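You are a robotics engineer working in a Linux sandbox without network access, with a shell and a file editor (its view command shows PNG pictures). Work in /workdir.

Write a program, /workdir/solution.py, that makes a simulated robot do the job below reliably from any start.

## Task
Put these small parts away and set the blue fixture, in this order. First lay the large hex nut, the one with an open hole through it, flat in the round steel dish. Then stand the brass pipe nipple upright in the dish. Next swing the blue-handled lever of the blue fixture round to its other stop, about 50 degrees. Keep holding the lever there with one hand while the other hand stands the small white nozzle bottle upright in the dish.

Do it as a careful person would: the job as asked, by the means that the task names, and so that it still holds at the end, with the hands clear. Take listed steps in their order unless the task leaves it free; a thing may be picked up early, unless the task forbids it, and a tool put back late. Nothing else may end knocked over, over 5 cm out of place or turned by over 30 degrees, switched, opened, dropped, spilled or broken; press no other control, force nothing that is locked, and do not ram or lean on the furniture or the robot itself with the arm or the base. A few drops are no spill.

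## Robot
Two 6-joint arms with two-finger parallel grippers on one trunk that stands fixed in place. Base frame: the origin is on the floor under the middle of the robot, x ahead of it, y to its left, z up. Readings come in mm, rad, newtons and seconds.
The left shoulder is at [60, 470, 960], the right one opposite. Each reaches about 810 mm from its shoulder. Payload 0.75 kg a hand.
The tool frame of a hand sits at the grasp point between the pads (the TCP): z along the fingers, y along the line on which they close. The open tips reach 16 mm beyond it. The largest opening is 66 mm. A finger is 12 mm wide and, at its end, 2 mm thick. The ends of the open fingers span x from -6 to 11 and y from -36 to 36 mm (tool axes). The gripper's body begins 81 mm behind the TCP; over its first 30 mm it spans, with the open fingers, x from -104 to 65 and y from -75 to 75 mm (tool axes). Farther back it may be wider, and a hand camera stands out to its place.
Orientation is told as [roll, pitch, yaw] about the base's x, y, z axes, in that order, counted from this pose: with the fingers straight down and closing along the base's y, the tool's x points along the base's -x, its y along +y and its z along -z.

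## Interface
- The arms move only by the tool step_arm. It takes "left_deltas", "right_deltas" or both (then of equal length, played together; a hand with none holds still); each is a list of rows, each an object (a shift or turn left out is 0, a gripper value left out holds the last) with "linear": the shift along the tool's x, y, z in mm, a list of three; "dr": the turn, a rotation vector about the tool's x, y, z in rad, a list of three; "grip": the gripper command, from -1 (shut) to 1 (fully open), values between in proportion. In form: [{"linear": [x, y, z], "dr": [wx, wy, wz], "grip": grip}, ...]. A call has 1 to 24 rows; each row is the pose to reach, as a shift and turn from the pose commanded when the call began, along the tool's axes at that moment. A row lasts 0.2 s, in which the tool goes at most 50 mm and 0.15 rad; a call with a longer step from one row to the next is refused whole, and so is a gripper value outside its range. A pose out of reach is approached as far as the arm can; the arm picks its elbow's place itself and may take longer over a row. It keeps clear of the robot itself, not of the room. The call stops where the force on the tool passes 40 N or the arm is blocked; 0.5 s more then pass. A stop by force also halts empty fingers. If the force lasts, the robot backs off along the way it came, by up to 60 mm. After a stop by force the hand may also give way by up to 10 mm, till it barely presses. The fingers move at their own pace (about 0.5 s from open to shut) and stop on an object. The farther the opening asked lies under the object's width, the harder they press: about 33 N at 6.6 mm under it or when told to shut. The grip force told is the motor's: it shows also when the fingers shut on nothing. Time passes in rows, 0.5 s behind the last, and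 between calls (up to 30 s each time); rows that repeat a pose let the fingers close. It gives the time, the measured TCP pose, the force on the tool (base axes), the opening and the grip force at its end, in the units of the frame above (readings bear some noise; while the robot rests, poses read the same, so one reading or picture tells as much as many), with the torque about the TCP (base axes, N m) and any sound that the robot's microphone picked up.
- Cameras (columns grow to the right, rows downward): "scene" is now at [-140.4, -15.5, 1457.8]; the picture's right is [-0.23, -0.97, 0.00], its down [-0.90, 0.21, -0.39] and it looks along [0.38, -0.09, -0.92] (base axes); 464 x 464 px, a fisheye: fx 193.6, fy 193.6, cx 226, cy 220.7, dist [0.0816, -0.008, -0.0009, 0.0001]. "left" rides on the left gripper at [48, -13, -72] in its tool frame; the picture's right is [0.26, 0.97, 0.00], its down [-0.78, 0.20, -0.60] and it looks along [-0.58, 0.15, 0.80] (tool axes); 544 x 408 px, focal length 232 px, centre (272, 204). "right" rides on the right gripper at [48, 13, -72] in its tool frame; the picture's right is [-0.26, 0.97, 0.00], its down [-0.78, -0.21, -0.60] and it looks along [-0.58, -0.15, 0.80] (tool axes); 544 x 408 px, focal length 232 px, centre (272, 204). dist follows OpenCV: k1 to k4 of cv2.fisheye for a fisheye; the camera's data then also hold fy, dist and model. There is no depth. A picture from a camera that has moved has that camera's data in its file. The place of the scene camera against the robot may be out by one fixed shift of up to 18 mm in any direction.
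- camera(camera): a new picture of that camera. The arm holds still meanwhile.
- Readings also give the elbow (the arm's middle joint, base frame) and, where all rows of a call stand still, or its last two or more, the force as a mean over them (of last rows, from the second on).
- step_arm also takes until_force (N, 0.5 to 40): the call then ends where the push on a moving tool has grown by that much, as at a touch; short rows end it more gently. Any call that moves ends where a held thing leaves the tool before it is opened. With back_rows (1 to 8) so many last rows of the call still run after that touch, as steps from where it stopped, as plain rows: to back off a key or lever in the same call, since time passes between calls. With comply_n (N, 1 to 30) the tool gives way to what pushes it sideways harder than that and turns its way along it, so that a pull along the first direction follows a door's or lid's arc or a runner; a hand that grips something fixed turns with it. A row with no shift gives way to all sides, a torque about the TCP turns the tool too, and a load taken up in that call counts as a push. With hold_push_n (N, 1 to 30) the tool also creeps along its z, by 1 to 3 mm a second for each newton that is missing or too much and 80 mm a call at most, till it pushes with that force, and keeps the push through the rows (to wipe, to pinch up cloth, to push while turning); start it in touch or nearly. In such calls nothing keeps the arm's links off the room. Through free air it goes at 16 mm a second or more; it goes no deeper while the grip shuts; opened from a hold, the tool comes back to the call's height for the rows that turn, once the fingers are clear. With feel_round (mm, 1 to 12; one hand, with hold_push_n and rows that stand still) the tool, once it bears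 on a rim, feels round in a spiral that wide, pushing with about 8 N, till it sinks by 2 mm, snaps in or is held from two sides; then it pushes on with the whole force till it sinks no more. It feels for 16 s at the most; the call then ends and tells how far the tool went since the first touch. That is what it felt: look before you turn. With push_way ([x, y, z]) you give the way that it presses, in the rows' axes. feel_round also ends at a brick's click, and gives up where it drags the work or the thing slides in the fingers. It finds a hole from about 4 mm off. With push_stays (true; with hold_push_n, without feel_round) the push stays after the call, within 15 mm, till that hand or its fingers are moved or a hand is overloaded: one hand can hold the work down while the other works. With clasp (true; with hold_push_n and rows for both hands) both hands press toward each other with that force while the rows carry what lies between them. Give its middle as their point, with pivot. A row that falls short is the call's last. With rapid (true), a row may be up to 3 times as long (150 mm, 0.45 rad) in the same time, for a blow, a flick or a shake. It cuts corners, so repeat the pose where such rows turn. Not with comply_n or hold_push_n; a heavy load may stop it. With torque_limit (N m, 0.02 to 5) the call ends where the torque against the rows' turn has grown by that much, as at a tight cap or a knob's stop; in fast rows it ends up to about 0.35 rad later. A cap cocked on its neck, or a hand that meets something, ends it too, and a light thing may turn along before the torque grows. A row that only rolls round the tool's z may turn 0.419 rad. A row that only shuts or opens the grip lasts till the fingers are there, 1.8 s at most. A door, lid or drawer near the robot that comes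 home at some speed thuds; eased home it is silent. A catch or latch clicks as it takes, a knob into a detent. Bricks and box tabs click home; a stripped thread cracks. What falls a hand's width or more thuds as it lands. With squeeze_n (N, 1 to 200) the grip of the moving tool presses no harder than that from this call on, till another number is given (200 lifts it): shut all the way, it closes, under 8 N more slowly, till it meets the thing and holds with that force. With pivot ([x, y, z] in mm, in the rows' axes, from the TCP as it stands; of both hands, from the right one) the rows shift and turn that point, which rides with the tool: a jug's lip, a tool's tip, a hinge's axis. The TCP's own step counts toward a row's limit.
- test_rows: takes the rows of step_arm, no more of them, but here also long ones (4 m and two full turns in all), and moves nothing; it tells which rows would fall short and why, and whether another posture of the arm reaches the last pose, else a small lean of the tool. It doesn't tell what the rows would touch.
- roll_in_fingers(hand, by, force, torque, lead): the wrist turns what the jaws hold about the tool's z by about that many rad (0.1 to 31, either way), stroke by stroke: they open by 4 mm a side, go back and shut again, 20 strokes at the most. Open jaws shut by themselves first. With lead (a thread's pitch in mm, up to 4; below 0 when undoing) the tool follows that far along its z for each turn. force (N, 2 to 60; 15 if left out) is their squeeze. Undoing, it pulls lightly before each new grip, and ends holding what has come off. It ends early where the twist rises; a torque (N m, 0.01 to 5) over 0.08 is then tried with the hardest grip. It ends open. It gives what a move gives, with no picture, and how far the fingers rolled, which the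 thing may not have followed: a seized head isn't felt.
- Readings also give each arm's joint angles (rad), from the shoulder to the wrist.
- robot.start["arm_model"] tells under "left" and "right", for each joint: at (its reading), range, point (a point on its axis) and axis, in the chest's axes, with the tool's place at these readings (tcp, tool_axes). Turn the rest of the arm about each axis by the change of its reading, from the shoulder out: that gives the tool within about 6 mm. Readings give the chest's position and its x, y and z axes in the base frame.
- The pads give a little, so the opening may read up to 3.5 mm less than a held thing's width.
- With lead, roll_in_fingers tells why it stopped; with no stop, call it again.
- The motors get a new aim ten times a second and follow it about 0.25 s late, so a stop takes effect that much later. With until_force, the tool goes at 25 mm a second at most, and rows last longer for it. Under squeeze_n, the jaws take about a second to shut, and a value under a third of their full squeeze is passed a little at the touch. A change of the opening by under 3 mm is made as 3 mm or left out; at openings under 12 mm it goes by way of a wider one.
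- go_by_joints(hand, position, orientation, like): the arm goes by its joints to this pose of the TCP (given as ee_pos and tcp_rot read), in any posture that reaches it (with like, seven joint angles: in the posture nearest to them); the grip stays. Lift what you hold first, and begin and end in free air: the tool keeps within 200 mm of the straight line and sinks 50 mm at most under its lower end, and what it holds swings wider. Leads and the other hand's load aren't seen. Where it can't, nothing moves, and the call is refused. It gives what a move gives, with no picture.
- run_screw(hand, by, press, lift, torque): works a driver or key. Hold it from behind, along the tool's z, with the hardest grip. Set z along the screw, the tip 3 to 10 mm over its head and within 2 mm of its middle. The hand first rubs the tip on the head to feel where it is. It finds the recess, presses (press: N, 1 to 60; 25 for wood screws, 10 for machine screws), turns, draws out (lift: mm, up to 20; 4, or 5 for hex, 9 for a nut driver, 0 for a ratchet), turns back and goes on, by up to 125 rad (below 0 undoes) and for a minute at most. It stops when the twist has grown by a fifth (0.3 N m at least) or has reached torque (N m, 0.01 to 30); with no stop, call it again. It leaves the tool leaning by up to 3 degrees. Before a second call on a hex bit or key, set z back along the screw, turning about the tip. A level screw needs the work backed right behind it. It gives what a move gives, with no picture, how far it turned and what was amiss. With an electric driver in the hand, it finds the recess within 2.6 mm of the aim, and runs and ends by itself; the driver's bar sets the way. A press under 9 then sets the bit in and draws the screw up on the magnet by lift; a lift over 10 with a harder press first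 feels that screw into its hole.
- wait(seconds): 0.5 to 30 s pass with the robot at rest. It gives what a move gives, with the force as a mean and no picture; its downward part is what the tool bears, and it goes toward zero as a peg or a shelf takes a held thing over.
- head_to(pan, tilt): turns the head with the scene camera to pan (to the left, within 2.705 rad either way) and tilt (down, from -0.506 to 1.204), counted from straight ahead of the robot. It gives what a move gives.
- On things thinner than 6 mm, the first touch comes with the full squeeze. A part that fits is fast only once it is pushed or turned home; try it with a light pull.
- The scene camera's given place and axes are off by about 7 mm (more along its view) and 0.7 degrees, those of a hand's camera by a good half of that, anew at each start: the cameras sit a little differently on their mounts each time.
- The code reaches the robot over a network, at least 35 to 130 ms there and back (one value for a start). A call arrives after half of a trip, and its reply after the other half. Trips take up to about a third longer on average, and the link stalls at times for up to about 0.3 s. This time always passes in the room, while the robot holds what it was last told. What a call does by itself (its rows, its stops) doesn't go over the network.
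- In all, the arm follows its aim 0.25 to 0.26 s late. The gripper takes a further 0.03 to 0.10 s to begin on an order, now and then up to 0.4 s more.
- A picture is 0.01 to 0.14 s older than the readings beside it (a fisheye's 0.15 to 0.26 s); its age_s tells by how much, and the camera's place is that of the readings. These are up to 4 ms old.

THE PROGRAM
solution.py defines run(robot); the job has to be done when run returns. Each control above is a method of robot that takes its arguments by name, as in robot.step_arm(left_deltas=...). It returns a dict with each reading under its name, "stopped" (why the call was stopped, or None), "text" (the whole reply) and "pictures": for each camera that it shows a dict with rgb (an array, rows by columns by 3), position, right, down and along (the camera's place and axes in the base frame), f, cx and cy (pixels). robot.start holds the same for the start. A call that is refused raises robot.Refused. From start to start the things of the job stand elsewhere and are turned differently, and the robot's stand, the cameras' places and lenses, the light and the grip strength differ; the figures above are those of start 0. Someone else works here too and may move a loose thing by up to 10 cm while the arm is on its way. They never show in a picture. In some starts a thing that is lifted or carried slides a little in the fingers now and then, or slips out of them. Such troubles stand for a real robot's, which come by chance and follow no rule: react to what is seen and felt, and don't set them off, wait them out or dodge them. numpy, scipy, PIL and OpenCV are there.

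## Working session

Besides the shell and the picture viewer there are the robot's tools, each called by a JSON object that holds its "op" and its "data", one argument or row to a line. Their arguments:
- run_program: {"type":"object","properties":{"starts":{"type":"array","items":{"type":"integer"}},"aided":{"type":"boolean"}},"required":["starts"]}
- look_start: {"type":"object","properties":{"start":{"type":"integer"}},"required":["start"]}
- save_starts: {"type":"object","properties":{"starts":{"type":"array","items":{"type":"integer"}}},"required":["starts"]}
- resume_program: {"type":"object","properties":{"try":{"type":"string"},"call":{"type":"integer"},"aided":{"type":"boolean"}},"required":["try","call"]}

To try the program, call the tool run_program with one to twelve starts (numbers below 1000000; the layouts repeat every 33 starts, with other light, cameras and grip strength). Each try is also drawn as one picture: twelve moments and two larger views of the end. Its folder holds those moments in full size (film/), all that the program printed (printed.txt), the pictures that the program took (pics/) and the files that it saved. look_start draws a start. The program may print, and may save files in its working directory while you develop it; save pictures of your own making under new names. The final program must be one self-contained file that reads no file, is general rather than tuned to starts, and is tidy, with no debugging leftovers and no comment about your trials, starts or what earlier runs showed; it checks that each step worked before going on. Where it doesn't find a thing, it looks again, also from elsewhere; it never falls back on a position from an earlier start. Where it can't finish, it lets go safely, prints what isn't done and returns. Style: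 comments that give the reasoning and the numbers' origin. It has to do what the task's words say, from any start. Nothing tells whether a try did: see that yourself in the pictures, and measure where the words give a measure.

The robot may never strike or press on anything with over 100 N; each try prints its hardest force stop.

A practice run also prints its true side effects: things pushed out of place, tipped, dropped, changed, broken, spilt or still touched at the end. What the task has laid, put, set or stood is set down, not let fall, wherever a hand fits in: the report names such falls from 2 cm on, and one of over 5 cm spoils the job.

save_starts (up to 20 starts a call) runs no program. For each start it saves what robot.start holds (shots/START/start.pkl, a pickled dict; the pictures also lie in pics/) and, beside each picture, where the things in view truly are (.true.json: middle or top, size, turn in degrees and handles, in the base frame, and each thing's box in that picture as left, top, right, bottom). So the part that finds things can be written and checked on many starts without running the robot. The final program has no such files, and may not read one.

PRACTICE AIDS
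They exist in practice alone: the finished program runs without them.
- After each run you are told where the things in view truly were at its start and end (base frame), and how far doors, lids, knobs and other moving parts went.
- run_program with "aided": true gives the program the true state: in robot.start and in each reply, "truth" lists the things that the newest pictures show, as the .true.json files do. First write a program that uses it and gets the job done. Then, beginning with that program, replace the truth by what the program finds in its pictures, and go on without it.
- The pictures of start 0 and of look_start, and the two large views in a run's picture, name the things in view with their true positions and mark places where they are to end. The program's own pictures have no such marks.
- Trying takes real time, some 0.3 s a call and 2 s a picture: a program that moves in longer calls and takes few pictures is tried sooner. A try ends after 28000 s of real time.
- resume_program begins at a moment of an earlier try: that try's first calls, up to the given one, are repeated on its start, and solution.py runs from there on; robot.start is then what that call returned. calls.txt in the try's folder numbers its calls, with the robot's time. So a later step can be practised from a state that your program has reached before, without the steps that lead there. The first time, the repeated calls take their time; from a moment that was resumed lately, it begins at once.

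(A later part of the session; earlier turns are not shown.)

```bash
cd /workdir; cat src/p1*.py src/p2*.py
```

```text
import itertools

import cv2
import numpy as np
from scipy.optimize import least_squares
from scipy.spatial.transform import Rotation

# --------------------------------------------------------------------------------------
# Kinematics. Lengths are in mm and angles in rad, in the base frame unless told otherwise.
# --------------------------------------------------------------------------------------

SHOULDER = {"left": np.array([60.0, 470.0, 960.0]), "right": np.array([60.0, -470.0, 960.0])}
# Link lengths as arm_model gives them; the upper arm is cranked against its joint's zero.
UPPER_ARM, CRANK, FOREARM, HAND_LENGTH = 305.85, 0.196, 300.0, 199.7
# Turns the readings (without the dummy third joint) into the angles that are used here.
JOINT_SIGN = {"left": np.array([-1, 1, 1, -1, 1, -1]), "right": np.ones(6)}
FINGERS_DOWN = np.diag([-1.0, 1.0, -1.0])
UP = np.array([0.0, 0.0, 1.0])
FULL_OPENING = 66.0


def turn(axis, angle):
    """Rotation matrices about a coordinate axis (1 is y, 2 is z) for an array of angles."""
    angle = np.asarray(angle, float)
    i, j = (axis + 1) % 3, (axis + 2) % 3
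    m = np.zeros(angle.shape + (3, 3))
    m[..., axis, axis] = 1
    m[..., i, i] = m[..., j, j] = np.cos(angle)
    m[..., j, i] = np.sin(angle)
    m[..., i, j] = -np.sin(angle)
    return m


def wrap(angle, period=2 * np.pi):
    return (angle + period / 2) % period - period / 2


def heading(angle):
    """The level unit vector at that angle from the base's x."""
    angle = np.asarray(angle, float)
    return np.stack([np.cos(angle), np.sin(angle), 0 * angle], -1)


def bearing(vector):
    return np.arctan2(vector[..., 1], vector[..., 0])


def length(vector):
    return np.linalg.norm(vector, axis=-1)


def tool_axes(pose):
    """A pose is (x, y, z, yaw, tilt): the fingers close along a level line and lean from
    straight down by tilt toward the heading yaw, with the camera on their underside."""
    return turn(2, pose[..., 3]) @ turn(1, -pose[..., 4]) @ FINGERS_DOWN


def as_pose(tcp, axes):
    yaw = np.arctan2(-axes[0, 1], axes[1, 1])
    return np.r_[tcp, yaw, np.arctan2(axes[:, 2] @ heading(yaw), -axes[2, 2])]


def raised(pose, height):
    return pose + np.array([0, 0, height, 0, 0])


def backed_off(pose, distance):
    """The pose drawn back along its own fingers."""
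    return np.concatenate([pose[..., :3] - distance * tool_axes(pose)[..., 2], pose[..., 3:]], -1)


def unwound(side, pose):
    """The pose with its yaw within half a turn of the arm's own heading, as the wrist can take it."""
    ahead = bearing(pose[..., :3] - SHOULDER[side])
    return np.concatenate([pose[..., :3], (ahead + wrap(pose[..., 3] - ahead))[..., None], pose[..., 4:]], -1)


def forward(side, q):
    """TCP, tool axes, elbow and wrist for joint angles q."""
    waist = turn(2, q[..., 0])
    elbow = SHOULDER[side] + UPPER_ARM * (waist @ turn(1, q[..., 1] + CRANK))[..., 2]
    forearm = waist @ turn(1, q[..., 1] + q[..., 2])
    wrist = elbow + FOREARM * forearm[..., 2]
    axes = forearm @ turn(2, q[..., 3]) @ turn(1, q[..., 4]) @ turn(2, q[..., 5])
    return wrist + HAND_LENGTH * axes[..., 2], axes, elbow, wrist


def inverse(side, tcp, axes):
    """Joint angles with the elbow up; a wrist out of reach gives a straight arm."""
    w = tcp - HAND_LENGTH * axes[..., 2] - SHOULDER[side]
    waist = np.arctan2(w[..., 1], w[..., 0])
    bend = np.arccos(np.clip((length(w) ** 2 - UPPER_ARM ** 2 - FOREARM ** 2)
                             / (2 * UPPER_ARM * FOREARM), -1, 1))
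    upper = (np.arctan2(length(w[..., :2]), w[..., 2])
             - np.arctan2(FOREARM * np.sin(bend), UPPER_ARM + FOREARM * np.cos(bend)))
    m = np.swapaxes(turn(2, waist) @ turn(1, upper + bend), -1, -2) @ axes
    return np.stack([waist, upper - CRANK, bend + CRANK, np.arctan2(m[..., 1, 2], m[..., 0, 2]),
                     np.arccos(np.clip(m[..., 2, 2], -1, 1)),
                     np.arctan2(m[..., 2, 1], -m[..., 2, 0])], -1)


# --------------------------------------------------------------------------------------
# Cameras and self-calibration. The joint readings are off by a few degrees, which turns
# the hand's camera too. These offsets are found from the bench's speckled top, which has
# to lie in one level plane in all pictures; the camera's seat is found from the fingertips.
# --------------------------------------------------------------------------------------

BENCH_GUESS = 880.0  # height of the workbench; only the first guess, it is then measured
# The left camera's nominal place and axes (columns: right, down, along) in the tool frame.
CAMERA_PLACE = np.array([48.2, -12.8, -72.8])
CAMERA_AXES = Rotation.from_matrix([[0.2560, -0.7758, -0.5767], [0.9667, 0.2054, 0.1528],
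                                    [0.0, -0.5966, 0.8025]]).as_matrix()
# The tip of the open +y finger as the camera sees it (tool frame): a point on its outer
# edge, the two corners of its end, and a point on its inner edge.
FINGERTIP = np.array([[13.8, 43.3, -6.6], [8.9, 33.2, 17.2], [-0.9, 32.7, 15.9], [-9.6, 35.0, -9.0]])
# Further corners of that finger; with the tip they enclose all that it hides.
FINGER_ROOT = np.array([[26, 54, -40], [-26, 36, -52], [-30, 60, -52], [26, 34, -40], [15, 56, -52.0]])
BLUE = (-1, 0, 1)  # weights of log red, green and blue: 0 on grey, about 1 on the fixture and its lever


def sample(image, uv):
    """An image's values at pixel positions (any array of column, row); outside, those of its border."""
    if np.iscomplexobj(image):
        return sample(image.view(np.float32).reshape(*image.shape, 2), uv).view(np.complex64)[..., 0]
    flat = np.clip(uv, -1, 2000).astype(np.float32).reshape(-1, 1, 2)
    # OpenCV's remap takes fewer than 2 ** 15 rows at a time.
    values = [cv2.remap(image, flat[k:k + 30000], None, cv2.INTER_LINEAR, borderMode=cv2.BORDER_REPLICATE)
              for k in range(0, len(flat), 30000)]
    return np.concatenate(values).reshape(np.shape(uv)[:-1] + image.shape[2:])


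def smooth(image, sigma):
    return cv2.GaussianBlur(image, (0, 0), sigma)


class View:
    """A picture of a hand's camera, with that camera's pose as the calibration gives it."""

    def __init__(self, picture, calibration, opening):
        self.rgb = np.asarray(picture["rgb"], np.float32)
        self.size = self.rgb.shape[1::-1]
        self.focal = float(picture["f"])
        self.centre = np.array([picture["cx"], picture["cy"]], float)
        # Edges are weighed on a log scale, which makes them independent of the exposure.
        self.log = np.log(self.rgb.mean(2) + 10)
        self.calibration, self.opening, self.fields = calibration, opening, {}
        self.clear = np.ones(self.log.shape, np.float32)
        told = Rotation.from_matrix(np.transpose([picture["right"], picture["down"], picture["along"]])).as_matrix()
        tool = told @ calibration.nominal_axes.T
        self.reading = inverse(calibration.side, picture["position"] - tool @ calibration.nominal_place, tool)
        self.update()

    def update(self):
        """Takes over the newest calibration and masks what the fingers hide."""
        self.tcp, self.tool, self.place, self.axes = self.calibration.camera(self.reading)
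        self.clear[:] = 1
        for sign in (1, -1):
            finger = (np.r_[FINGERTIP, FINGER_ROOT] - [0, (FULL_OPENING - self.opening) / 2, 0]) * [1, sign, 1]
            outline = self.project(self.tcp + finger @ self.tool.T)
            cv2.fillConvexPoly(self.clear, cv2.convexHull(np.round(outline).astype(np.int32)), 0)
        self.clear = cv2.erode(self.clear, np.ones((7, 7), np.uint8), borderValue=0)

    def project(self, points):
        c = (points - self.place) @ self.axes
        return self.centre + self.focal * c[..., :2] / np.maximum(c[..., 2:], 1e-3)

    def pixels_per_mm(self, points):
        return self.focal / length(points[..., :3] - self.place)

    def visible(self, uv):
        """1 where a pixel lies in the picture and beside the fingers, else 0."""
        return sample(self.clear, uv) > 0.5

    def tinted(self, weights):
        """A weighted sum of the logs of red, green and blue."""
        if weights not in self.fields:
            self.fields[weights] = smooth(np.log(self.rgb + 10) @ np.float32(weights), 0.8)
        return self.fields[weights]

    def blue(self):
        """1 where the picture is as blue as the fixture; its own greyest quarter tells the colour cast."""
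        if "blue" not in self.fields:
            self.fields["blue"] = np.float32(self.tinted(BLUE) > np.percentile(self.tinted(BLUE), 25) + 0.45)
        return self.fields["blue"]

    def ground(self, uv, z):
        """Where the pixels' rays meet the height z."""
        ray = np.concatenate([(uv - self.centre) / self.focal, np.ones(np.shape(uv)[:-1] + (1,))], -1) @ self.axes.T
        return self.place + ray * ((z - self.place[2]) / np.minimum(ray[..., 2:], -1e-3))

    def from_above(self, image, grid, z):
        """The image redrawn as a map of the plane at height z, and where that map is valid."""
        uv = self.project(grid.points(z))
        return sample(image, uv), self.visible(uv)


class Grid:
    """A level raster; its columns run along x and its rows along y."""

    def __init__(self, low, high, step):
        self.low, self.step = np.array(low[:2], float), step
        self.shape = tuple(((np.array(high[:2]) - self.low) / step + 1).astype(int)[::-1])

    def points(self, z):
        rows, columns = np.indices(self.shape)
        return np.dstack([self.low[0] + columns * self.step, self.low[1] + rows * self.step,
                          np.full(self.shape, z)])

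    def point(self, cell, z):
        xy = self.low + np.asarray(cell) * self.step
        return np.concatenate([xy, np.full(xy.shape[:-1] + (1,), z)], -1)

    def cell(self, point):
        return (point[..., :2] - self.low) / self.step


BENCH_GRID = Grid((180, -300), (980, 760), 1.0)  # all of the bench that the hands can reach


def bench_texture(view, bench):
    """The bench's speckles (1 to 6 mm in size) from above, and where they can be seen."""
    image, valid = view.from_above(smooth(view.log, 0.6), BENCH_GRID, bench)
    # Beyond about 60 degrees from the vertical the speckles smear out.
    valid &= length(BENCH_GRID.points(0)[..., :2] - view.place[:2]) < 1.9 * (view.place[2] - bench)
    # The fixture's mottled blue plates and printed white paper are level too, but lie higher.
    white = cv2.morphologyEx((view.rgb.min(2) > 225).astype(np.uint8), cv2.MORPH_OPEN, np.ones((3, 3), np.uint8))
    valid &= view.from_above(view.blue() + cv2.dilate(white, np.ones((11, 11), np.uint8)), BENCH_GRID, bench)[0] < 0.5
    weight = valid.astype(np.float32)
    fine, coarse = (smooth(image * weight, s) / (smooth(weight, s) + 1e-4) for s in (1.0, 5.0))
    # Clipping keeps the strong edges of things on the bench from outweighing the speckles.
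    return np.clip(fine - coarse, -0.06, 0.06) * weight, valid


class Calibration:
    """What the readings of one arm have to be corrected by."""

    def __init__(self, side):
        self.side = side
        # Unknowns and their expected spread: six joint offsets (mostly in the wrist), the elbow's
        # sag at a level forearm, the camera's turn on its mount, and the level's height.
        self.spread = np.array([0.012, 0.012, 0.015, 0.07, 0.04, 0.03, 0.015, 0.005, 0.005, 0.005, 12.0])
        self.level_guess = BENCH_GUESS
        mirror = np.diag([1, 1 if side == "left" else -1, 1])
        self.nominal_place = mirror @ CAMERA_PLACE
        self.nominal_axes = mirror @ CAMERA_AXES * [mirror[1, 1], 1, 1]
        self.mount = self.nominal_place.copy()
        self.unknowns = np.zeros(len(self.spread))
        self.views, self.matches = [], []

    @property
    def level(self):
        """The height of the level on which the matched points lie."""
        return self.level_guess + self.unknowns[10]

    def offsets(self, q, unknowns=None):
        """True minus read joint angles."""
        unknowns = self.unknowns if unknowns is None else unknowns
        sag = unknowns[6] * (np.sin(q[..., 1] + q[..., 2]) - 0.95)
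        return unknowns[:6] + sag[..., None] * np.eye(6)[2]

    def camera(self, reading, unknowns=None):
        """True TCP, tool axes, camera place and camera axes at a joint reading."""
        unknowns = self.unknowns if unknowns is None else unknowns
        tcp, tool, _, _ = forward(self.side, reading + self.offsets(reading, unknowns))
        askew = Rotation.from_rotvec(unknowns[7:10]).as_matrix()
        return tcp, tool, tcp + tool @ self.mount, tool @ askew @ self.nominal_axes

    def find_mount(self, views):
        """Shifts the camera on the hand till the fingertips' outline lies on dark-to-light edges."""
        points, inward = [], []
        for sign in (1, -1):
            tip = FINGERTIP * [1, sign, 1]
            for a, b, count in zip(tip, tip[1:], (10, 5, 10)):
                points.append(a + (b - a) * np.linspace(0.1, 0.9, count)[:, None])
                inward += [sign] * count
        along = np.concatenate([np.gradient(p, axis=0) for p in points])
        points, inward = np.concatenate(points), np.array(inward)

        def pixels(p, mounts):
            c = (p - mounts[..., None, :]) @ self.nominal_axes
            return views[0].centre + views[0].focal * c[..., :2] / c[..., 2:]

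        tangent = pixels(points + 0.1 * along, self.mount) - pixels(points, self.mount)
        outward = tangent[:, ::-1] * [-1, 1] * (inward / length(tangent))[:, None]
        # The fingers stand still in the picture while the background changes, so the mean shows them best.
        image = smooth(np.mean([v.rgb.max(2) for v in views], 0), 0.7)
        mount = self.nominal_place
        for reach, step, gap in ((12, 1.0, 2.0), (1.5, 0.25, 1.0)):
            span = np.arange(-reach, reach + 0.01, step)
            mounts = mount + np.array(list(itertools.product(span, repeat=3)))
            uv = pixels(points, mounts)
            outside, inside = sample(image, uv + gap * outward), sample(image, uv - gap * outward)
            contrast = (outside - inside) / (sample(image, uv + 5 * outward) + 10)
            mount = mounts[np.argmax(np.minimum(contrast, 0.6).mean(1))]
        self.mount = mount

    def add(self, view):
        """Matches a picture's bench with the two most alike earlier ones, and solves anew."""
        view.update()
        texture, valid = bench_texture(view, self.level)
        alike = sorted(self.views, key=lambda v: length(v.place - view.place) + 150 * length(v.axes[:, 2] - view.axes[:, 2]))
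        self.views.append(view)
        for other in alike[:2]:
            here, there = self.match(texture, valid, *bench_texture(other, self.level))
            if len(here):
                self.matches.append((len(self.views) - 1, view.project(BENCH_GRID.point(here, self.level)),
                                     self.views.index(other), other.project(BENCH_GRID.point(there, self.level))))
        if self.matches:
            self.solve()

    @staticmethod
    def match(texture, valid, other, other_valid, half=14, search=20):
        """Cells of two bench maps that show the same speckles."""
        both = cv2.erode((valid & other_valid).astype(np.uint8), np.ones((2 * half + 1,) * 2, np.uint8))
        edge = half + search
        stride = max(8, int(np.sqrt(both.sum() / 250)))  # about 250 patches are plenty
        here, there = [], []
        for row, column in edge + stride * np.argwhere(both[edge:-edge:stride, edge:-edge:stride]):
            fit = cv2.matchTemplate(other[row - edge:row + edge + 1, column - edge:column + edge + 1],
                                    texture[row - half:row + half + 1, column - half:column + half + 1],
                                    cv2.TM_CCOEFF_NORMED)
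            _, best, _, (x, y) = cv2.minMaxLoc(fit)
            if best > 0.45 and 0 < x < 2 * search and 0 < y < 2 * search:
                # A parabola through the peak gives the fraction of a cell.
                peak = [(a - c) / (2 * (a + c - 2 * best) - 1e-9)
                        for a, c in ((fit[y, x - 1], fit[y, x + 1]), (fit[y - 1, x], fit[y + 1, x]))]
                here.append((column, row))
                there.append((column + x - search + peak[0], row + y - search + peak[1]))
        here, there = np.array(here, float), np.array(there, float)
        if len(here) >= 12:
            # Only points of one plane agree on a homography; that drops the things on the bench.
            _, agree = cv2.findHomography(here, there, cv2.RANSAC, 0.7)
            if agree is not None and agree.sum() >= 12:
                return here[agree.ravel() > 0], there[agree.ravel() > 0]
        return [], []

    def solve(self):
        readings = np.array([v.reading for v in self.views])
        first = np.concatenate([np.full(len(m[1]), m[0]) for m in self.matches])
        second = np.concatenate([np.full(len(m[3]), m[2]) for m in self.matches])
        focal, centre = self.views[0].focal, self.views[0].centre
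        rays = (np.concatenate([m[1] for m in self.matches]) - centre) / focal
        rays = np.c_[rays, np.ones(len(rays))]
        seen = np.concatenate([m[3] for m in self.matches])
        # The points of one pair share the pose's own noise, so a pair counts as ten points at the most.
        weight = np.concatenate([np.full(len(m[1]), np.sqrt(10 / (len(m[1]) + 30))) for m in self.matches])[:, None]

        def misfit(scaled):
            unknowns = scaled * self.spread
            _, _, place, axes = self.camera(readings, unknowns)
            ray = np.einsum("nij,nj->ni", axes[first], rays)
            point = place[first] + ray * ((self.level_guess + unknowns[10] - place[first, 2]) / ray[:, 2])[:, None]
            c = np.einsum("ni,nij->nj", point - place[second], axes[second])
            error = (centre + focal * c[:, :2] / c[:, 2:] - seen) / 0.5  # good to half a pixel
            return np.r_[(weight * error / (1 + (error / 2) ** 2) ** 0.25).ravel(), scaled]

        self.unknowns = least_squares(misfit, self.unknowns / self.spread, max_nfev=30).x * self.spread
        for view in self.views:
            view.update()
```

```bash
cd /workdir; cat src/p3*.py
```

```text
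# --------------------------------------------------------------------------------------
# Finding things. All that matters here is round or hexagonal about one axis, so one matcher
# serves: it lays a thing's outline over the picture and asks whether edges run along it.
# A thing's place is (x, y, z of its middle, azimuth and lean of its axis, spin about it).
# --------------------------------------------------------------------------------------

SIXTH = np.pi / 3
ANGLES = np.arange(36) * np.pi / 18
HEXAGON = 1 / np.cos(wrap(ANGLES, SIXTH))  # radius at each angle over that of the flats


def body_axes(place):
    return turn(2, place[..., 3]) @ turn(1, place[..., 4]) @ turn(2, place[..., 5])


def unit(vector):
    return vector / (length(vector)[..., None] + 1e-9)


class Shape:
    """A body given by its section: (radius, height) corners, counter-clockwise. It is round, but
    for the corners listed in `flats`, whose radius is scaled by `plan`. `tint` weighs log red,
    green and blue so that the thing surely stands out from its surroundings by 1."""

    def __init__(self, name, section, flats=(), plan=HEXAGON, tint=None):
        self.name, self.tint = name, tint
        self.spins = [0] if not flats else ANGLES[:6:2] if plan is HEXAGON else ANGLES[:18]
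        section = np.array(section, float)
        self.radius, self.height = section.max(0)
        self.reach = self.radius * (HEXAGON.max() if flats else 1)  # out to the corners
        self.reversible = all((r, self.height - h) in map(tuple, section) for r, h in section)  # its ends are alike
        wide = section[section[:, 0] > 0.7 * self.radius, 1] - self.height / 2
        self.core = np.linspace(wide.min(), wide.max(), 9)[1:-1, None] * UP  # where its colour is taken
        radii = np.outer(section[:, 0], np.ones(36))
        radii[list(flats)] *= plan
        corners = radii[..., None] * heading(ANGLES) + (section[:, 1, None, None] - self.height / 2) * UP
        around, along = np.roll(corners, -1, 1) - corners, np.roll(corners, -1, 0) - corners
        normals = unit(np.cross(around + np.roll(around, -1, 0), along))
        # Pieces of edge: middle, extent, and the normals of the two faces that meet there.
        pieces = [(corners + around / 2, around, normals, np.roll(normals, 1, 0))]
        pieces += [(corners + along * (k + 0.5) / 8, along / 8, normals, np.roll(normals, 1, 1)) for k in range(8)]
        self.middles, self.extents, self.faces, self.other_faces = (
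            np.concatenate([piece[n].reshape(-1, 3) for piece in pieces]) for n in range(4))
        # A fold between two visible faces shows less surely than the rim against the background.
        # A section's corner on a straight wall stands for the line of a thread.
        bend = np.sum(self.faces * self.other_faces, 1)
        self.folds = np.where(bend < 0.85, 0.7, 0.35 * (bend > 0.999) * (np.arange(len(bend)) < radii.size))
        self.solid = np.zeros((int(2 * self.height) + 8, int(2 * self.radius) + 8), np.uint8)  # two cells a mm
        cv2.fillPoly(self.solid, [np.round(2 * section).astype(np.int32) + [0, 2]], 1)

    def outline(self, place, eye, count):
        """Evenly spread points and directions (body frame) of the edges that show from eye."""
        sight = unit((eye - place[:3]) @ body_axes(place) - self.middles)
        facing, other = np.einsum("ij,ij->i", self.faces, sight), np.einsum("ij,ij->i", self.other_faces, sight)
        weight = np.where(facing * other < 0, 1.0, self.folds * (facing > 0))
        chosen = np.flatnonzero(weight)
        ray = self.middles[chosen, None] + sight[chosen, None] * np.arange(2.5, 90, 1.2)[:, None]
        rows = np.clip(2 * ray[..., 2] + self.height + 2.5, 0, self.solid.shape[0] - 1).astype(int)
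        columns = np.clip(2 * np.hypot(ray[..., 0], ray[..., 1]) + 1.5, 0, self.solid.shape[1] - 1).astype(int)
        hidden = self.solid[rows, columns].any(1)
        total = np.cumsum(weight[chosen] * length(np.cross(self.extents[chosen], sight[chosen])) * ~hidden)
        chosen = chosen[np.searchsorted(total, (np.arange(count) + 0.5) / count * total[-1])]
        return self.middles[chosen], unit(self.extents[chosen])

    def upright(self, floor):
        """The places (x and y left open) that stand for all ways of standing on a floor."""
        return [np.array([0, 0, floor + self.height / 2, 0, 0, spin]) for spin in self.spins]

    def lying(self, floor):
        """The same for lying on its side."""
        return [np.array([0, 0, floor + self.radius, azimuth, np.pi / 2, 0]) for azimuth in ANGLES[:18 if self.reversible else 36]]


def edge_field(view, blur):
    """Per pixel a complex number: twice the angle of the gradient, and how plain the edge is (0 to 1)."""
    if blur not in view.fields:
        image = smooth(np.log(view.rgb + 10), 0.7 * blur)
        gradient = (cv2.Sobel(image, -1, 1, 0) + 1j * cv2.Sobel(image, -1, 0, 1)) * (blur / 8)
        squared = (gradient ** 2).mean(2)
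        real, imaginary, power = (smooth(a, 0.6 * blur) for a in (squared.real, squared.imag, (np.abs(gradient) ** 2).mean(2)))
        # Measuring against the strongest gradient nearby makes the field peak on the edge itself.
        power = (power + cv2.dilate(power, np.ones((2 * blur + 1,) * 2, np.uint8))) / 2
        # The bench's speckles have gradients of about 0.01 a pixel; three times that counts half.
        view.fields[blur] = ((real + 1j * imaginary) / (power + 0.03 ** 2)).astype(np.complex64)
    return view.fields[blur]


class Template:
    """A shape's outline as a view shows it at one place; it rates places near that one."""

    def __init__(self, shape, view, place, count):
        self.shape, self.view = shape, view
        self.points, directions = shape.outline(place, view.place, count)
        uv, ahead, core = (view.project(place[:3] + p @ body_axes(place).T)
                           for p in (self.points, self.points + directions, shape.core))
        tangent = (ahead - uv) @ [1, 1j] + 1e-9
        self.wanted = -np.conj(tangent) / tangent
        # All directions count alike, or any hatching would pass for a thread.
        self.weights = 1 / np.sum((1 + np.outer(self.wanted, np.conj(self.wanted)).real) ** 2, 1)
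        self.weights /= self.weights.sum()
        # Points a little outside the outline, all round, tell the colour of the surroundings.
        middle = view.project(place[:3])
        rays = heading(np.arange(12) * np.pi / 6)[:, :2]
        outermost = uv[np.argmax(uv @ rays.T, 0)]
        self.halo, self.core = outermost + rays * (2.5 + 3 * view.pixels_per_mm(place)) - middle, core - middle

    def fit(self, places, blur):
        """How well the picture's edges follow the outline, up to 1. What can't be seen counts a little against it."""
        uv = self.view.project(places[:, None, :3] + self.points @ np.swapaxes(body_axes(places), -1, -2))
        seen = self.view.visible(uv) * self.weights
        match = (sample(edge_field(self.view, blur), uv) * self.wanted).real
        return (match * seen).sum(1) / (0.8 * seen.sum(1) + 0.2)

    def stands_out(self, places):
        """0 to 1: how plainly the thing's own colour shows there and not round about."""
        if self.shape.tint is None:
            return np.zeros(len(places))
        tint = self.view.tinted(self.shape.tint)
        middles = self.view.project(places[:, None, :3])
        core, halo = (np.sort(np.where(self.view.visible(middles + o) > 0, sample(tint, middles + o), -99), 1)
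                      for o in (self.core, self.halo))
        # Not the very highest of each, so that a glint inside or a neighbour outside does no harm.
        return np.clip(core[:, -3] - halo[:, -2], 0, 1) * (halo[:, -6] > -99)

    def rating(self, places, blur):
        """The fit; for a thing with a colour of its own, raised where that shows and lowered where not."""
        share = 1.0 if self.shape.tint is None else 0.6 + 0.9 * self.stands_out(places)
        if isinstance(self.shape, Part):  # none of them is blue
            share *= 1 - sample(self.view.blue(), self.view.project(places[:, None, :3]) + self.core).mean(1)
        return self.fit(places, blur) * share


def blur_for(shape, view, place):
    """The blur (1, 2 or 4 pixels) at which the thing is some 25 blurs wide."""
    pixels = min(2 * shape.radius, 70) * view.pixels_per_mm(place)
    return int(2 ** np.clip(np.round(np.log2(pixels / 25)), 0, 2))


def refine(shape, views, place, spread):
    """The place nearby that fits the views best; spread is how far each of its numbers may be off."""
    random = np.random.default_rng(0)
    start, spread = place, np.array(spread, float)
    for stage, shrink in enumerate((1, 0.7, 0.45, 0.3, 0.2, 0.12, 0.07, 0.04)):
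        if stage % 2 == 0:
            templates = [Template(shape, view, place, 100) for view in views]
        places = place + shrink * spread * np.r_[np.zeros((1, 6)), random.normal(size=(100, 6))]
        fit = np.mean([t.fit(places, max(blur_for(shape, t.view, place) >> stage // 3, 1)) for t in templates], 0)
        fit -= 0.01 * np.sum(((places - start) / (spread + 1e-9)) ** 2, 1)
        place = places[np.argsort(-fit)[:3]].mean(0)
    return place


def fit_at(shape, view, place):
    return Template(shape, view, place, 100).fit(place[None], 1)[0]


def rating_at(shape, view, place):
    return Template(shape, view, place, 100).rating(place[None], 1)[0]


def search(shape, view, rests, allowed):
    """(rating, place) of the best matches in a picture, best first. `rests` are the ways in
    which the thing may rest, and `allowed` tells for points whether it may be there."""
    rough = []
    for rest, corner in itertools.product(rests, itertools.product(range(0, view.size[0], 48), range(0, view.size[1], 48))):
        # Within a tile the thing looks much the same, so one template is slid over it.
        blur = blur_for(shape, view, view.ground(np.add(corner, 24.0), rest[2]))
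        uv = np.add(corner, np.mgrid[0:48:2 * blur, 0:48:2 * blur].reshape(2, -1).T)
        middles = view.ground(uv, rest[2])
        pixels = 2 * shape.radius * view.pixels_per_mm(middles)
        middles = middles[allowed(middles) & (pixels > 12) & (pixels < 500) & (view.visible(uv) > 0)]
        if len(middles):
            places = np.c_[middles, np.tile(rest[3:], (len(middles), 1))]
            rating = Template(shape, view, places.mean(0), 48).rating(places, blur)
            rough.append((rating.max(), places[rating.argmax()], 2 * blur / view.pixels_per_mm(middles[0])))
    found = []
    for _, place, stride in sorted(rough, key=lambda entry: -entry[0])[:8]:
        turning = [0.12, 0, 0] if place[4] else [0, 0, 0.2 * (len(shape.spins) > 1)]
        place = refine(shape, [view], place, [stride, stride, 1.5, *turning])
        found.append((rating_at(shape, view, place), place))
    return sorted(found, key=lambda entry: -entry[0])


class Part(Shape):
    """A thing to be put away. `grips` lists where the pads' middle may go: (height on the part,
    its width there, whether that is across flats). `squeeze` limits the grip force (N)."""

    def __init__(self, name, section, grips, squeeze=200, **looks):
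        super().__init__(name, section, **looks)
        self.grips, self.squeeze = grips, squeeze


# Sizes as measured in close pictures of the parts. The grips leave the fingertips 6 mm over the floor.
NUT = Part("nut", [(8.5, 0), (16, 0), (16, 17), (8.5, 17)], [(14, 32, True)], flats=(1, 2))
NIPPLE = Part("nipple", [(0, 0), (8.5, 0), (10, 2), (10, 4.5), (10, 9), (10, 13.5), (10, 18.5), (13.5, 18.5), (13.5, 27.5),
                         (10, 27.5), (10, 32.5), (10, 37), (10, 41.5), (10, 44), (8.5, 46), (0, 46)],
              [(22, 27, True), (40, 20, False)], flats=(7, 8), tint=(6, 0, -6))
# A plastic bottle with a nozzle is held lightly, so that nothing is squeezed out.
BOTTLE = Part("bottle", [(0, 0), (14, 0), (14, 40), (5, 50), (2.3, 75), (0, 75)], [(31, 28, False)], 15, tint=(3, 0, 0))
DISH = Shape("dish", [(0, 0), (60, 0), (84.5, 42), (83.5, 42), (58, 4), (0, 4)])
# The lever's steel rod, from the rim of its hub on, and its blue grip.
LEVER = Shape("lever", [(0, 0), (8.5, 0), (8.5, 56), (12, 56), (14, 58), (14, 137), (12, 139), (0, 139)], tint=(-2, 0, 2))
HUB_TO_LEVER = 93.0  # from the pivot to the middle of that shape
LEVER_HEIGHT = 16.0  # of its axis over the bench
# The battery on which the impact driver stands: 122 by 80 mm, with rounded corners.
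BATTERY = Shape("battery", [(0, 0), (40, 0), (40, 42), (0, 42)], flats=(1, 2),
                plan=((np.cos(ANGLES) * 40 / 61) ** 10 + np.sin(ANGLES) ** 10) ** -0.1)


def find_lever(view, z):
    """(rating, place) of the lever at about that height: a blue bar of its grip's size, with the rod at one end."""
    grid = Grid((300, -750), (850, -50), 1.5)
    blue, valid = view.from_above(view.blue(), grid, z)
    found = []
    for contour in cv2.findContours(np.uint8(valid & (blue > 0.5)), cv2.RETR_EXTERNAL, cv2.CHAIN_APPROX_SIMPLE)[0]:
        cell, sides, degrees = cv2.minAreaRect(contour)
        if 18 < min(sides) * grid.step < 50 and 60 < max(sides) * grid.step < 130:
            along = np.radians(degrees + 90 * (sides[1] > sides[0]))
            for azimuth in (wrap(along), wrap(along + np.pi)):
                middle = grid.point(cell, z) - LEVER.core[:, 2].mean() * heading(azimuth)
                place = refine(LEVER, [view], np.r_[middle, azimuth, np.pi / 2, 0], [4, 4, 3, 0.04, 0, 0])
                # A camera that is turned by some degrees from its reading sees the lever leaning and too near or far.
                place = refine(LEVER, [view], place, [4, 4, 6, 0.02, 0.04, 0])
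                found.append((rating_at(LEVER, view, place), place))
    return max(found, key=lambda entry: entry[0], default=(0, None))


def find_driver(view, bench):
    """(rating, place) of the impact driver's battery: a box with the purple grip over it."""
    # Purple is the one colour with less green than red and blue; the median takes out the colour cast.
    red, blue = (tint - np.median(tint) for tint in (view.tinted((1, -1, 0)), view.tinted((0, -1, 1))))
    purple = smooth((np.minimum(red, blue) > 0.15) * view.clear, 3.0)

    def over_battery(points):  # the grip is purple from about 100 to 170 mm over the bench
        return sample(purple, view.project(points + 100 * UP))

    found = search(BATTERY, view, BATTERY.upright(bench), lambda p: (p[:, 0] < 900) & (over_battery(p) > 0.15))
    if not found:
        return 0, None
    rating, place = found[0]
    # The grip stands over the battery's rear half, which tells where the nose points.
    ahead, behind = over_battery(place[:3] + np.outer([30, -30], body_axes(place)[:, 0]))
    return rating, place + np.r_[np.zeros(5), np.pi * (ahead > behind)]
```

```bash
cd /workdir; cat src/p4*.py
```

```text
# --------------------------------------------------------------------------------------
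# Planning. The hand and forearm are a set of balls; a pose costs the more, the nearer they
# come to anything and the nearer the joints come to their limits.
# --------------------------------------------------------------------------------------

PAD = np.array([3.0, 0.0, 9.0])  # the spot on the pads that is brought to the part (tool frame)
# Balls (x, y, z, radius) in the tool frame, from the gripper's given spans and from pictures of it.
# A finger's y counts from its inner face.
FINGER_BALLS = np.array([[0, 1, 14, 2], [8, 1, 14, 2], [-2, 4, 3, 4], [8, 4, 3, 4], [-5, 5, -8, 5], [9, 5, -8, 5],
                         [-10, 9, -26, 8], [11, 9, -26, 8], [-18, 14, -50, 12], [14, 14, -50, 12.0]])
BODY_BALLS = np.array([[x, y, -96, 17] for x in (-25, 10) for y in (-60, -30, 0, 30, 60)]  # the fingers' rail
                      + [[55, y, -80, 14] for y in (-25, -2)]  # the camera
                      + [[-82, y, -112, 28] for y in (-15, 15)]  # the bracket opposite it
                      + [[0, 0, z, 45.0] for z in (-145, -190)])  # the wrist
FOREARM_RADIUS = 42.0
BLOCKED = 100.0  # the cost of reaching 1 mm into something, or beyond the arm's range

# The fixture's blocks: x, y from the lever's pivot and top over the bench, with the lever at rest
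# pointing to LEVER_REST. They are its top plate and body, its base, its side plate and three bolts.
LEVER_REST = np.radians(-48)
FIXTURE = [((-190, -75), (125, 335), 85), ((-190, 3), (125, 370), 65), ((-140, -13), (-100, 125), 45)]
FIXTURE += [((x - 35, x + 35), (y - 35, y + 35), 144) for x, y in ((-40, 311), (-27, 129), (-76, -48))]
# The impact driver's blocks about its battery's middle (back and front, half width, bottom and top):
# battery, foot, grip, trigger, the round head as two crossed blocks, and the socket.
DRIVER = [((-62, 62), 41, (0, 45)), ((-58, 55), 37, (45, 72)), ((-48, 15), 21, (72, 200)), ((0, 40), 14, (155, 200)),
          ((-78, 58), 33, (210, 246)), ((-78, 58), 22, (194, 262)), ((58, 102), 13, (215, 241))]
DISH_FLOOR, DISH_FLAT = 4.0, 58.0  # height and radius of its flat floor
CLUTTER_HEIGHT = 33.0  # the tools and fittings that lie about are no higher than a hammer's head
CLUTTER_GRID = Grid((200, -300), (940, 760), 2.0)
MM_PER_RAD = 350.0  # weighs turns against shifts


def spread_out(poses, step):
    """Poses along the straight legs between the given ones, at most a step apart."""
    poses = np.array(poses, float)
    path = [poses[:1]]
    for a, b in zip(poses, poses[1:]):
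        count = int(np.ceil(max(length((b - a)[:3]), MM_PER_RAD * length((b - a)[3:]), 1e-6) / step))
        path.append(a + (b - a) * np.linspace(0, 1, count + 1)[1:, None])
    return np.concatenate(path)


def beyond(*excesses):
    """Signed distance from a body, given by how far a point lies beyond each of its square faces."""
    excesses = np.array(excesses)
    return np.sqrt((np.maximum(excesses, 0) ** 2).sum(0)) + np.minimum(excesses.max(0), 0)


def over(value, limit):
    return np.maximum(value - limit, 0)


def lifted(pose):
    """The pose that just lifts a part; drawing back a little keeps a stretched arm within its reach."""
    return backed_off(raised(pose, 12), 10)


def is_upright(place):
    return abs(np.sin(place[4])) < 0.3


class Hold:
    """How a part sits in the fingers, given the hand's pose and the part's place at one moment."""

    def __init__(self, part, width, pose, place):
        self.part, self.width = part, width
        self.by_flats = min(part.grips, key=lambda grip: abs(grip[1] - width))[2]
        tool = tool_axes(pose)
        self.offset = (place[:3] - pose[:3]) @ tool
        axes = tool.T @ body_axes(place)
        self.slant = np.arctan2(-axes[0, 2], -axes[2, 2])  # the tool's tilt at which the part is upright
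        self.spin = np.arctan2(axes[1, 0], axes[1, 1])
        rims = [part.reach * heading(ANGLES[::6]) + end * part.height / 2 * UP for end in (-1, 0, 1)]
        self.balls = np.c_[self.offset + np.concatenate(rims) @ axes.T, np.zeros(18)]

    def place(self, pose):
        return np.r_[pose[:3] + tool_axes(pose) @ self.offset, pose[3], self.slant - pose[4], self.spin]

    def poses(self, floors, yaws, lean=0.0):
        """The hand's poses that rest the part on points of a floor, upright or leaning that much."""
        poses = np.concatenate([floors, np.stack(np.broadcast_arrays(yaws, self.slant - lean), -1)], -1)
        poses[..., 2] += self.part.radius if lean else self.part.height / 2
        poses[..., :3] -= tool_axes(poses) @ self.offset
        return unwound("left", poses)

    @property
    def release_opening(self):
        return self.width + 15  # clears the part despite the arm's play of some 3 mm, yet not the dish's wall


class Room:
    """What the left arm has to keep clear of, in the frame in which its own camera sees it."""

    def __init__(self, calibration):
        self.calibration = calibration
        self.blocks = []  # (middle, yaw, half sizes)
        self.things = {}  # the dish and the parts: shape to its place as last seen
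        self.roughness = np.full(CLUTTER_GRID.shape, 9, np.float32)
        self.ledges = []  # the blocks that a part can rest on

    @property
    def bench(self):
        return self.calibration.level

    def add_block(self, origin, yaw, xs, ys, zs):
        middle, half = np.mean([xs, ys, zs], 1), np.ptp([xs, ys, zs], axis=1) / 2
        self.blocks.append((np.r_[origin[:2], self.bench] + turn(2, yaw) @ middle, yaw, half))

    def add_fixture(self, pivot, azimuth):
        for xs, ys, top in FIXTURE:
            self.add_block(pivot, azimuth - LEVER_REST, xs, ys, (-50, top))
        self.ledges = self.blocks[-len(FIXTURE):][:2]

    def add_driver(self, place):
        for xs, y, zs in DRIVER:
            self.add_block(place, place[3] + place[5], xs, (-y, y), zs)
        # Left of the driver stands a tall gearbox, and nothing is needed from there.
        self.add_block(place, 0.0, (-330, 330), (130, 700), (0, 300))

    def floors(self):
        """(height, test for points) of the levels on which a thing may rest."""
        def on(middle, yaw, half):
            # The right arm has measured the fixture, and the arms' frames differ by up to 30 mm.
            return lambda points: (np.abs((points - middle) @ turn(2, yaw)) < half + 30)[..., :2].all(-1)

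        in_reach = on(np.array([570.0, 200.0, 0.0]), 0.0, np.array([300.0, 470.0, 0.0]))
        return ([(self.bench, lambda points: in_reach(points) & ~self.in_dish(points)), (self.bench + DISH_FLOOR, self.in_dish)]
                + [(block[0][2] + block[2][2], on(*block)) for block in self.ledges])

    def in_dish(self, places, margin=0.0):
        """Whether places lie over the dish's flat floor; never, while the dish is missing."""
        return length(places[..., :2] - self.things.get(DISH, np.full(2, np.inf))[:2]) < DISH_FLAT + margin

    def map_clutter(self, view):
        """Bare bench is evenly bright within 18 mm; a spot that any picture shows so is bare."""
        image, valid = view.from_above(smooth(view.log, 0.8), CLUTTER_GRID, self.bench + 6)
        valid &= length(CLUTTER_GRID.points(0)[..., :2] - view.place[:2]) < 2.6 * (view.place[2] - self.bench)
        window = np.ones((9, 9), np.uint8)
        span = cv2.morphologyEx(smooth(image, 1.0), cv2.MORPH_GRADIENT, window)
        self.roughness = np.where(cv2.erode(valid.astype(np.uint8), window), np.minimum(self.roughness, span), self.roughness)

    def clutter_gap(self):
        """A map of the level distance from the nearest clutter, the known things left out."""
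        bare = (self.roughness < 0.42).astype(np.uint8)  # bare bench spans under 0.3, things over 0.45
        for shape, place in self.things.items():
            for end in (-1, 0, 1):
                point = place[:3] + end * shape.height / 2 * body_axes(place)[:, 2]
                cv2.circle(bare, CLUTTER_GRID.cell(point).round().astype(int).tolist(), int((shape.reach + 16) / CLUTTER_GRID.step), 1, -1)
        inside, outside = (np.minimum(cv2.distanceTransform(mask, cv2.DIST_L2, 3), 100) for mask in (1 - bare, bare))
        return (outside - inside) * CLUTTER_GRID.step + 4  # the window has widened all things

    def gaps(self, points, ignore=None):
        """Signed distances of points from the nearest known thing on the bench."""
        gaps = np.full(points.shape[:-1], np.inf)
        for middle, yaw, half in self.blocks:
            gaps = np.minimum(gaps, beyond(*np.moveaxis(np.abs((points - middle) @ turn(2, yaw)) - half, -1, 0)))
        for shape, place in self.things.items():
            if shape is not ignore:
                x, y, z = np.moveaxis((points - place[:3]) @ body_axes(place), -1, 0)
                radius = np.hypot(x, y)
                gap = beyond(radius - shape.reach, np.abs(z) - shape.height / 2)
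                if shape is DISH:  # hollow above its floor and its wall, which rises by 3 in 2
                    depth = z + DISH.height / 2 - DISH_FLOOR
                    gap = np.maximum(gap, np.minimum(depth, (2 * depth - 3 * (radius - DISH_FLAT)) / 3.6))
                gaps = np.minimum(gaps, gap)
        return gaps

    def cost(self, poses, opening, hold=None, ignore=None):
        """The cost of each pose. Clutter is only guessed at, so it never blocks one."""
        axes = tool_axes(poses)
        q = inverse("left", poses[:, :3], axes)
        _, _, elbow, wrist = forward("left", q)
        finger = FINGER_BALLS + [0, opening / 2, 0, 0]
        balls = np.concatenate([finger, finger * [1, -1, 1, 1], BODY_BALLS] + ([hold.balls] if hold else []))
        forearm = wrist[:, None] + (elbow - wrist)[:, None] * np.linspace(0, 0.8, 5)[:, None]
        centres = np.concatenate([poses[:, None, :3] + balls[:, :3] @ np.swapaxes(axes, -1, -2), forearm], 1)
        radii = np.r_[balls[:, 3], [FOREARM_RADIUS] * 5]
        # The farther from the fingertips, the less surely a ball's place is known.
        wanted = np.r_[np.clip(12 - 0.12 * balls[:, 2], 10, 35), [35] * 5]
        gaps = np.minimum(self.gaps(centres, ignore), centres[..., 2] - self.bench) - radii
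        clutter = beyond(sample(self.clutter_gap(), CLUTTER_GRID.cell(centres)), centres[..., 2] - self.bench - CLUTTER_HEIGHT) - radii
        cost = 10 * (over(1, gaps / wanted) ** 2).sum(1) + 3 * (np.minimum(over(1, clutter / wanted), 2) ** 2).sum(1)
        if hold:  # in case it slips, a part is carried low and off the bench's edge, where the fixture ends
            middle, yaw, half = self.ledges[0]
            part = poses[:, :3] + axes @ hold.offset
            cost += (over(part[:, 2] - self.bench, 150) / 25) ** 2
            cost += (over(45, (part - middle) @ heading(yaw) + half[0]) / 12) ** 2
        # The wrist reaches 606 mm with the arm straight; near that, and with the wrist straight, the joints race.
        reach = length(poses[:, :3] - HAND_LENGTH * axes[..., 2] - SHOULDER["left"])
        roll, pitch, spin = np.abs(q[:, 3:].T)
        cost += (over(reach, 562) / 8) ** 2 + 20 * over(0.6, pitch) ** 2
        excess = (over(0, gaps.min(1)) + over(reach, 601) + over(170, length((wrist - SHOULDER["left"])[:, :2]))
                  + 100 * (over(0.25, pitch) + over(pitch, 2.1) + over(roll, 2.0) + over(spin, 2.9)))
        return cost + BLOCKED * (excess + (excess > 0))

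    @staticmethod
    def awkwardness(poses):
        """The calibration holds best with the hand pointing down and a little ahead of the arm."""
        return 4 * (poses[:, 4] - 0.2) ** 2 + wrap(poses[:, 3] - bearing(poses[:, :3] - SHOULDER["left"])) ** 2

    def route(self, start, goal, opening, hold=None):
        """The cheapest way by two corners, each above its end and drawn in to the shoulder or back
        along the fingers; None if all are blocked."""
        def corners(end):
            inward = np.r_[-heading(bearing(end[:3] - SHOULDER["left"])), 0, 0]
            return ([raised(end, lift) + pull * inward for lift in (0, 25, 50, 90, 150) for pull in (0, 60, 140)]
                    + [backed_off(end, distance) for distance in (60, 120, 200)])

        limit = max(self.cost(start[None], opening, hold)[0], BLOCKED) + BLOCKED / 2

        def price(a, b):
            costs = self.cost(spread_out([a, b], 15.0), opening, hold)
            return costs[1:].sum() + 0.5 * len(costs) if costs.max() < limit else np.inf

        firsts, lasts = [(price(start, c), c) for c in corners(start)], [(price(c, goal), c) for c in corners(goal)]
        # The middle leg costs at least its length, so most pairs need not be worked out.
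        pairs = sorted(((a + b + length((first - last)[:3]) / 30, a + b, first, last)
                        for (a, first), (b, last) in itertools.product(firsts, lasts)), key=lambda pair: pair[0])
        best, way = np.inf, None
        for bound, ends, first, last in pairs:
            if bound >= best:
                break
            total = ends + price(first, last)
            if total < best:
                best, way = total, [first, last, goal]
        return way

    def vantage(self, point, distance, opening, hold=None, unlike=None):
        """A free pose whose fingers point at a place, which is then in the clear part of the picture; or None.
        If possible it looks from at least 30 degrees off the view `unlike`."""
        ahead = bearing(point[:3] - SHOULDER["left"])
        options = np.array(list(itertools.product(ahead + np.linspace(-1.2, 1.2, 9), np.linspace(0, 1, 11), (1, 1.25, 1.5))))
        poses = np.c_[np.tile(point[:3], (len(options), 1)), options[:, :2]]
        poses = backed_off(poses, distance * options[:, 2:])
        cost = self.cost(poses, opening, hold) + self.awkwardness(poses) + 8 * (options[:, 2] - 1)
        if unlike is not None:
            cost += BLOCKED / 3 * (tool_axes(poses)[..., 2] @ unit(point[:3] - unlike.tcp) > np.cos(np.pi / 6))
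        return poses[cost.argmin()] if cost.min() < BLOCKED else None

    def dish_spots(self, part):
        """Points of the dish's floor where a part may stand, and what each costs."""
        dish = self.things[DISH]
        away = bearing(dish[:3] - SHOULDER["left"])
        radii, angles = np.array(list(itertools.product((12, 22, 30, 36), ANGLES[::3]))).T
        spots = dish[:3] + (DISH_FLOOR - DISH.height / 2) * UP + radii[:, None] * heading(away + angles)
        # Three parts fit on a ring; the later ones get the side that the hand comes from, so it need not reach over.
        wish = heading(away + {NUT: 1, NIPPLE: -1, BOTTLE: 3}[part] * SIXTH) * 30
        cost = (length((spots - dish[:3] - wish)[:, :2]) / (15 if part is BOTTLE else 8)) ** 2
        for other, place in self.things.items():
            if other not in (DISH, part):
                gap = length((spots - place[:3])[:, :2]) - part.reach - (other.reach if is_upright(place) else other.height / 2)
                cost += (over(20, gap) / 4) ** 2 + BLOCKED * (gap < 6)
        return spots, cost

    def bench_spots(self, part):
        """Bare points of the bench within easy reach, where a part may be put down for a new grip."""
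        spots = CLUTTER_GRID.points(self.bench)[::15, ::15].reshape(-1, 3)
        room = np.minimum(sample(self.clutter_gap(), CLUTTER_GRID.cell(spots)), self.gaps(spots + 15 * UP, part))
        cost = (over(90, room) / 12) ** 2 + BLOCKED * (room < 40) + ((length(spots - SHOULDER["left"]) - 480) / 40) ** 2 + over(380, spots[:, 0])
        best = np.argsort(cost)[:12]
        return spots[best], cost[best]

    def release(self, hold, in_dish, lean=0.0):
        """(cost, spot, yaw) of the best way to put a held part down, in the dish or on the bench."""
        spots, spot_cost = self.dish_spots(hold.part) if in_dish else self.bench_spots(hold.part)
        index, turns = np.array(list(itertools.product(range(len(spots)), range(-6, 7)))).T
        poses = hold.poses(spots[index], bearing(spots[index] - SHOULDER["left"]) + turns * np.pi / 12, lean)
        cost = spot_cost[index] + self.awkwardness(poses) + self.cost(poses, hold.release_opening, ignore=hold.part)
        if lean:  # it can be stood up later if its top points to the robot's side
            cost += 5 * (1 + np.sign(lean) * np.cos(turns * np.pi / 12))
        best = np.argsort(cost)[:30]
        cost = cost[best] + sum(0.5 * self.cost(way, hold.release_opening, ignore=hold.part)
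                                for way in (raised(poses[best], 40), backed_off(poses[best], 40)))
        best = best[cost.argmin()]
        return cost.min(), spots[index[best]], poses[best, 3]

    def disposal(self, hold, use_dish=True):
        """(cost, spot, yaw, lean) for a held part: into the dish if the hand fits in so, else upright
        on the bench, else at least laid there so that it can be stood up. None if nothing will do."""
        options = [(0, True, 0.0)] * use_dish + [(BLOCKED, False, 0.0)]
        if abs(hold.slant) > 0.6:
            options.append((2 * BLOCKED, False, np.sign(hold.slant) * np.pi / 2))
        for extra, in_dish, lean in options:
            cost, spot, yaw = self.release(hold, in_dish, lean)
            if cost < BLOCKED:
                return cost + extra, spot, yaw, lean
        return None

    def grasp(self, part, place, opening):
        """(pose, hold) of the best grasp, with a view to putting the part down afterwards; or None."""
        axis, choices = body_axes(place)[:, 2], []
        for (height, width, flats), tilt, end in itertools.product(part.grips, np.linspace(-0.8, 1.1, 39), (1, -1)):
            if is_upright(place):
                if end < 0:
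                    continue
                # A hex that is taken a little askew turns between the pads.
                askew = np.repeat([0, -0.2, 0.2] if flats else np.arange(-3, 5) * SIXTH / 8, 6)
                yaws = place[3] + place[5] + SIXTH / 2 + askew + np.arange(len(askew)) * SIXTH
                turned = place
            else:
                if end < 0 and not part.reversible:
                    continue
                askew, yaws = np.zeros(2), bearing(axis) + np.array([0, np.pi])
                turned = place if end > 0 else np.r_[place[:3], place[3] + np.pi, np.pi - place[4], place[5]]
            poses = np.c_[np.tile(place[:3] + end * (height - part.height / 2) * axis, (len(yaws), 1)), yaws, np.full(len(yaws), tilt)]
            poses[:, :3] -= tool_axes(poses) @ PAD
            poses = unwound("left", poses)
            # Where there are flats, they give the surer grip; beside them a fingertip may catch on their corners.
            unsure = 60 * askew ** 2 if flats else (len(part.spins) > 1) * (12 + 15 * askew ** 2)
            if not is_upright(place) and part.reversible:
                # Its ends look alike, but one that fell while carried has toppled with its top toward the dish.
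                unsure += 25 * (end * axis @ (self.things[DISH] - place)[:3] < 0)
            cost = (unsure + self.awkwardness(poses) + self.cost(poses, opening, ignore=part)
                    + sum(0.5 * self.cost(way, opening, ignore=part) for way in (backed_off(poses, 45), backed_off(poses, 110), lifted(poses))))
            for k in np.argsort(cost)[:1 if is_upright(place) else 2]:
                choices.append((cost[k], poses[k], Hold(part, width, poses[k], turned)))
        best, chosen = np.inf, None
        for cost, pose, hold in sorted(choices, key=lambda choice: choice[0]):
            if cost >= min(best, 2 * BLOCKED):
                break
            disposal = self.disposal(hold)
            if disposal and cost + disposal[0] < best:
                best, chosen = cost + disposal[0], (pose, hold)
        return chosen
```

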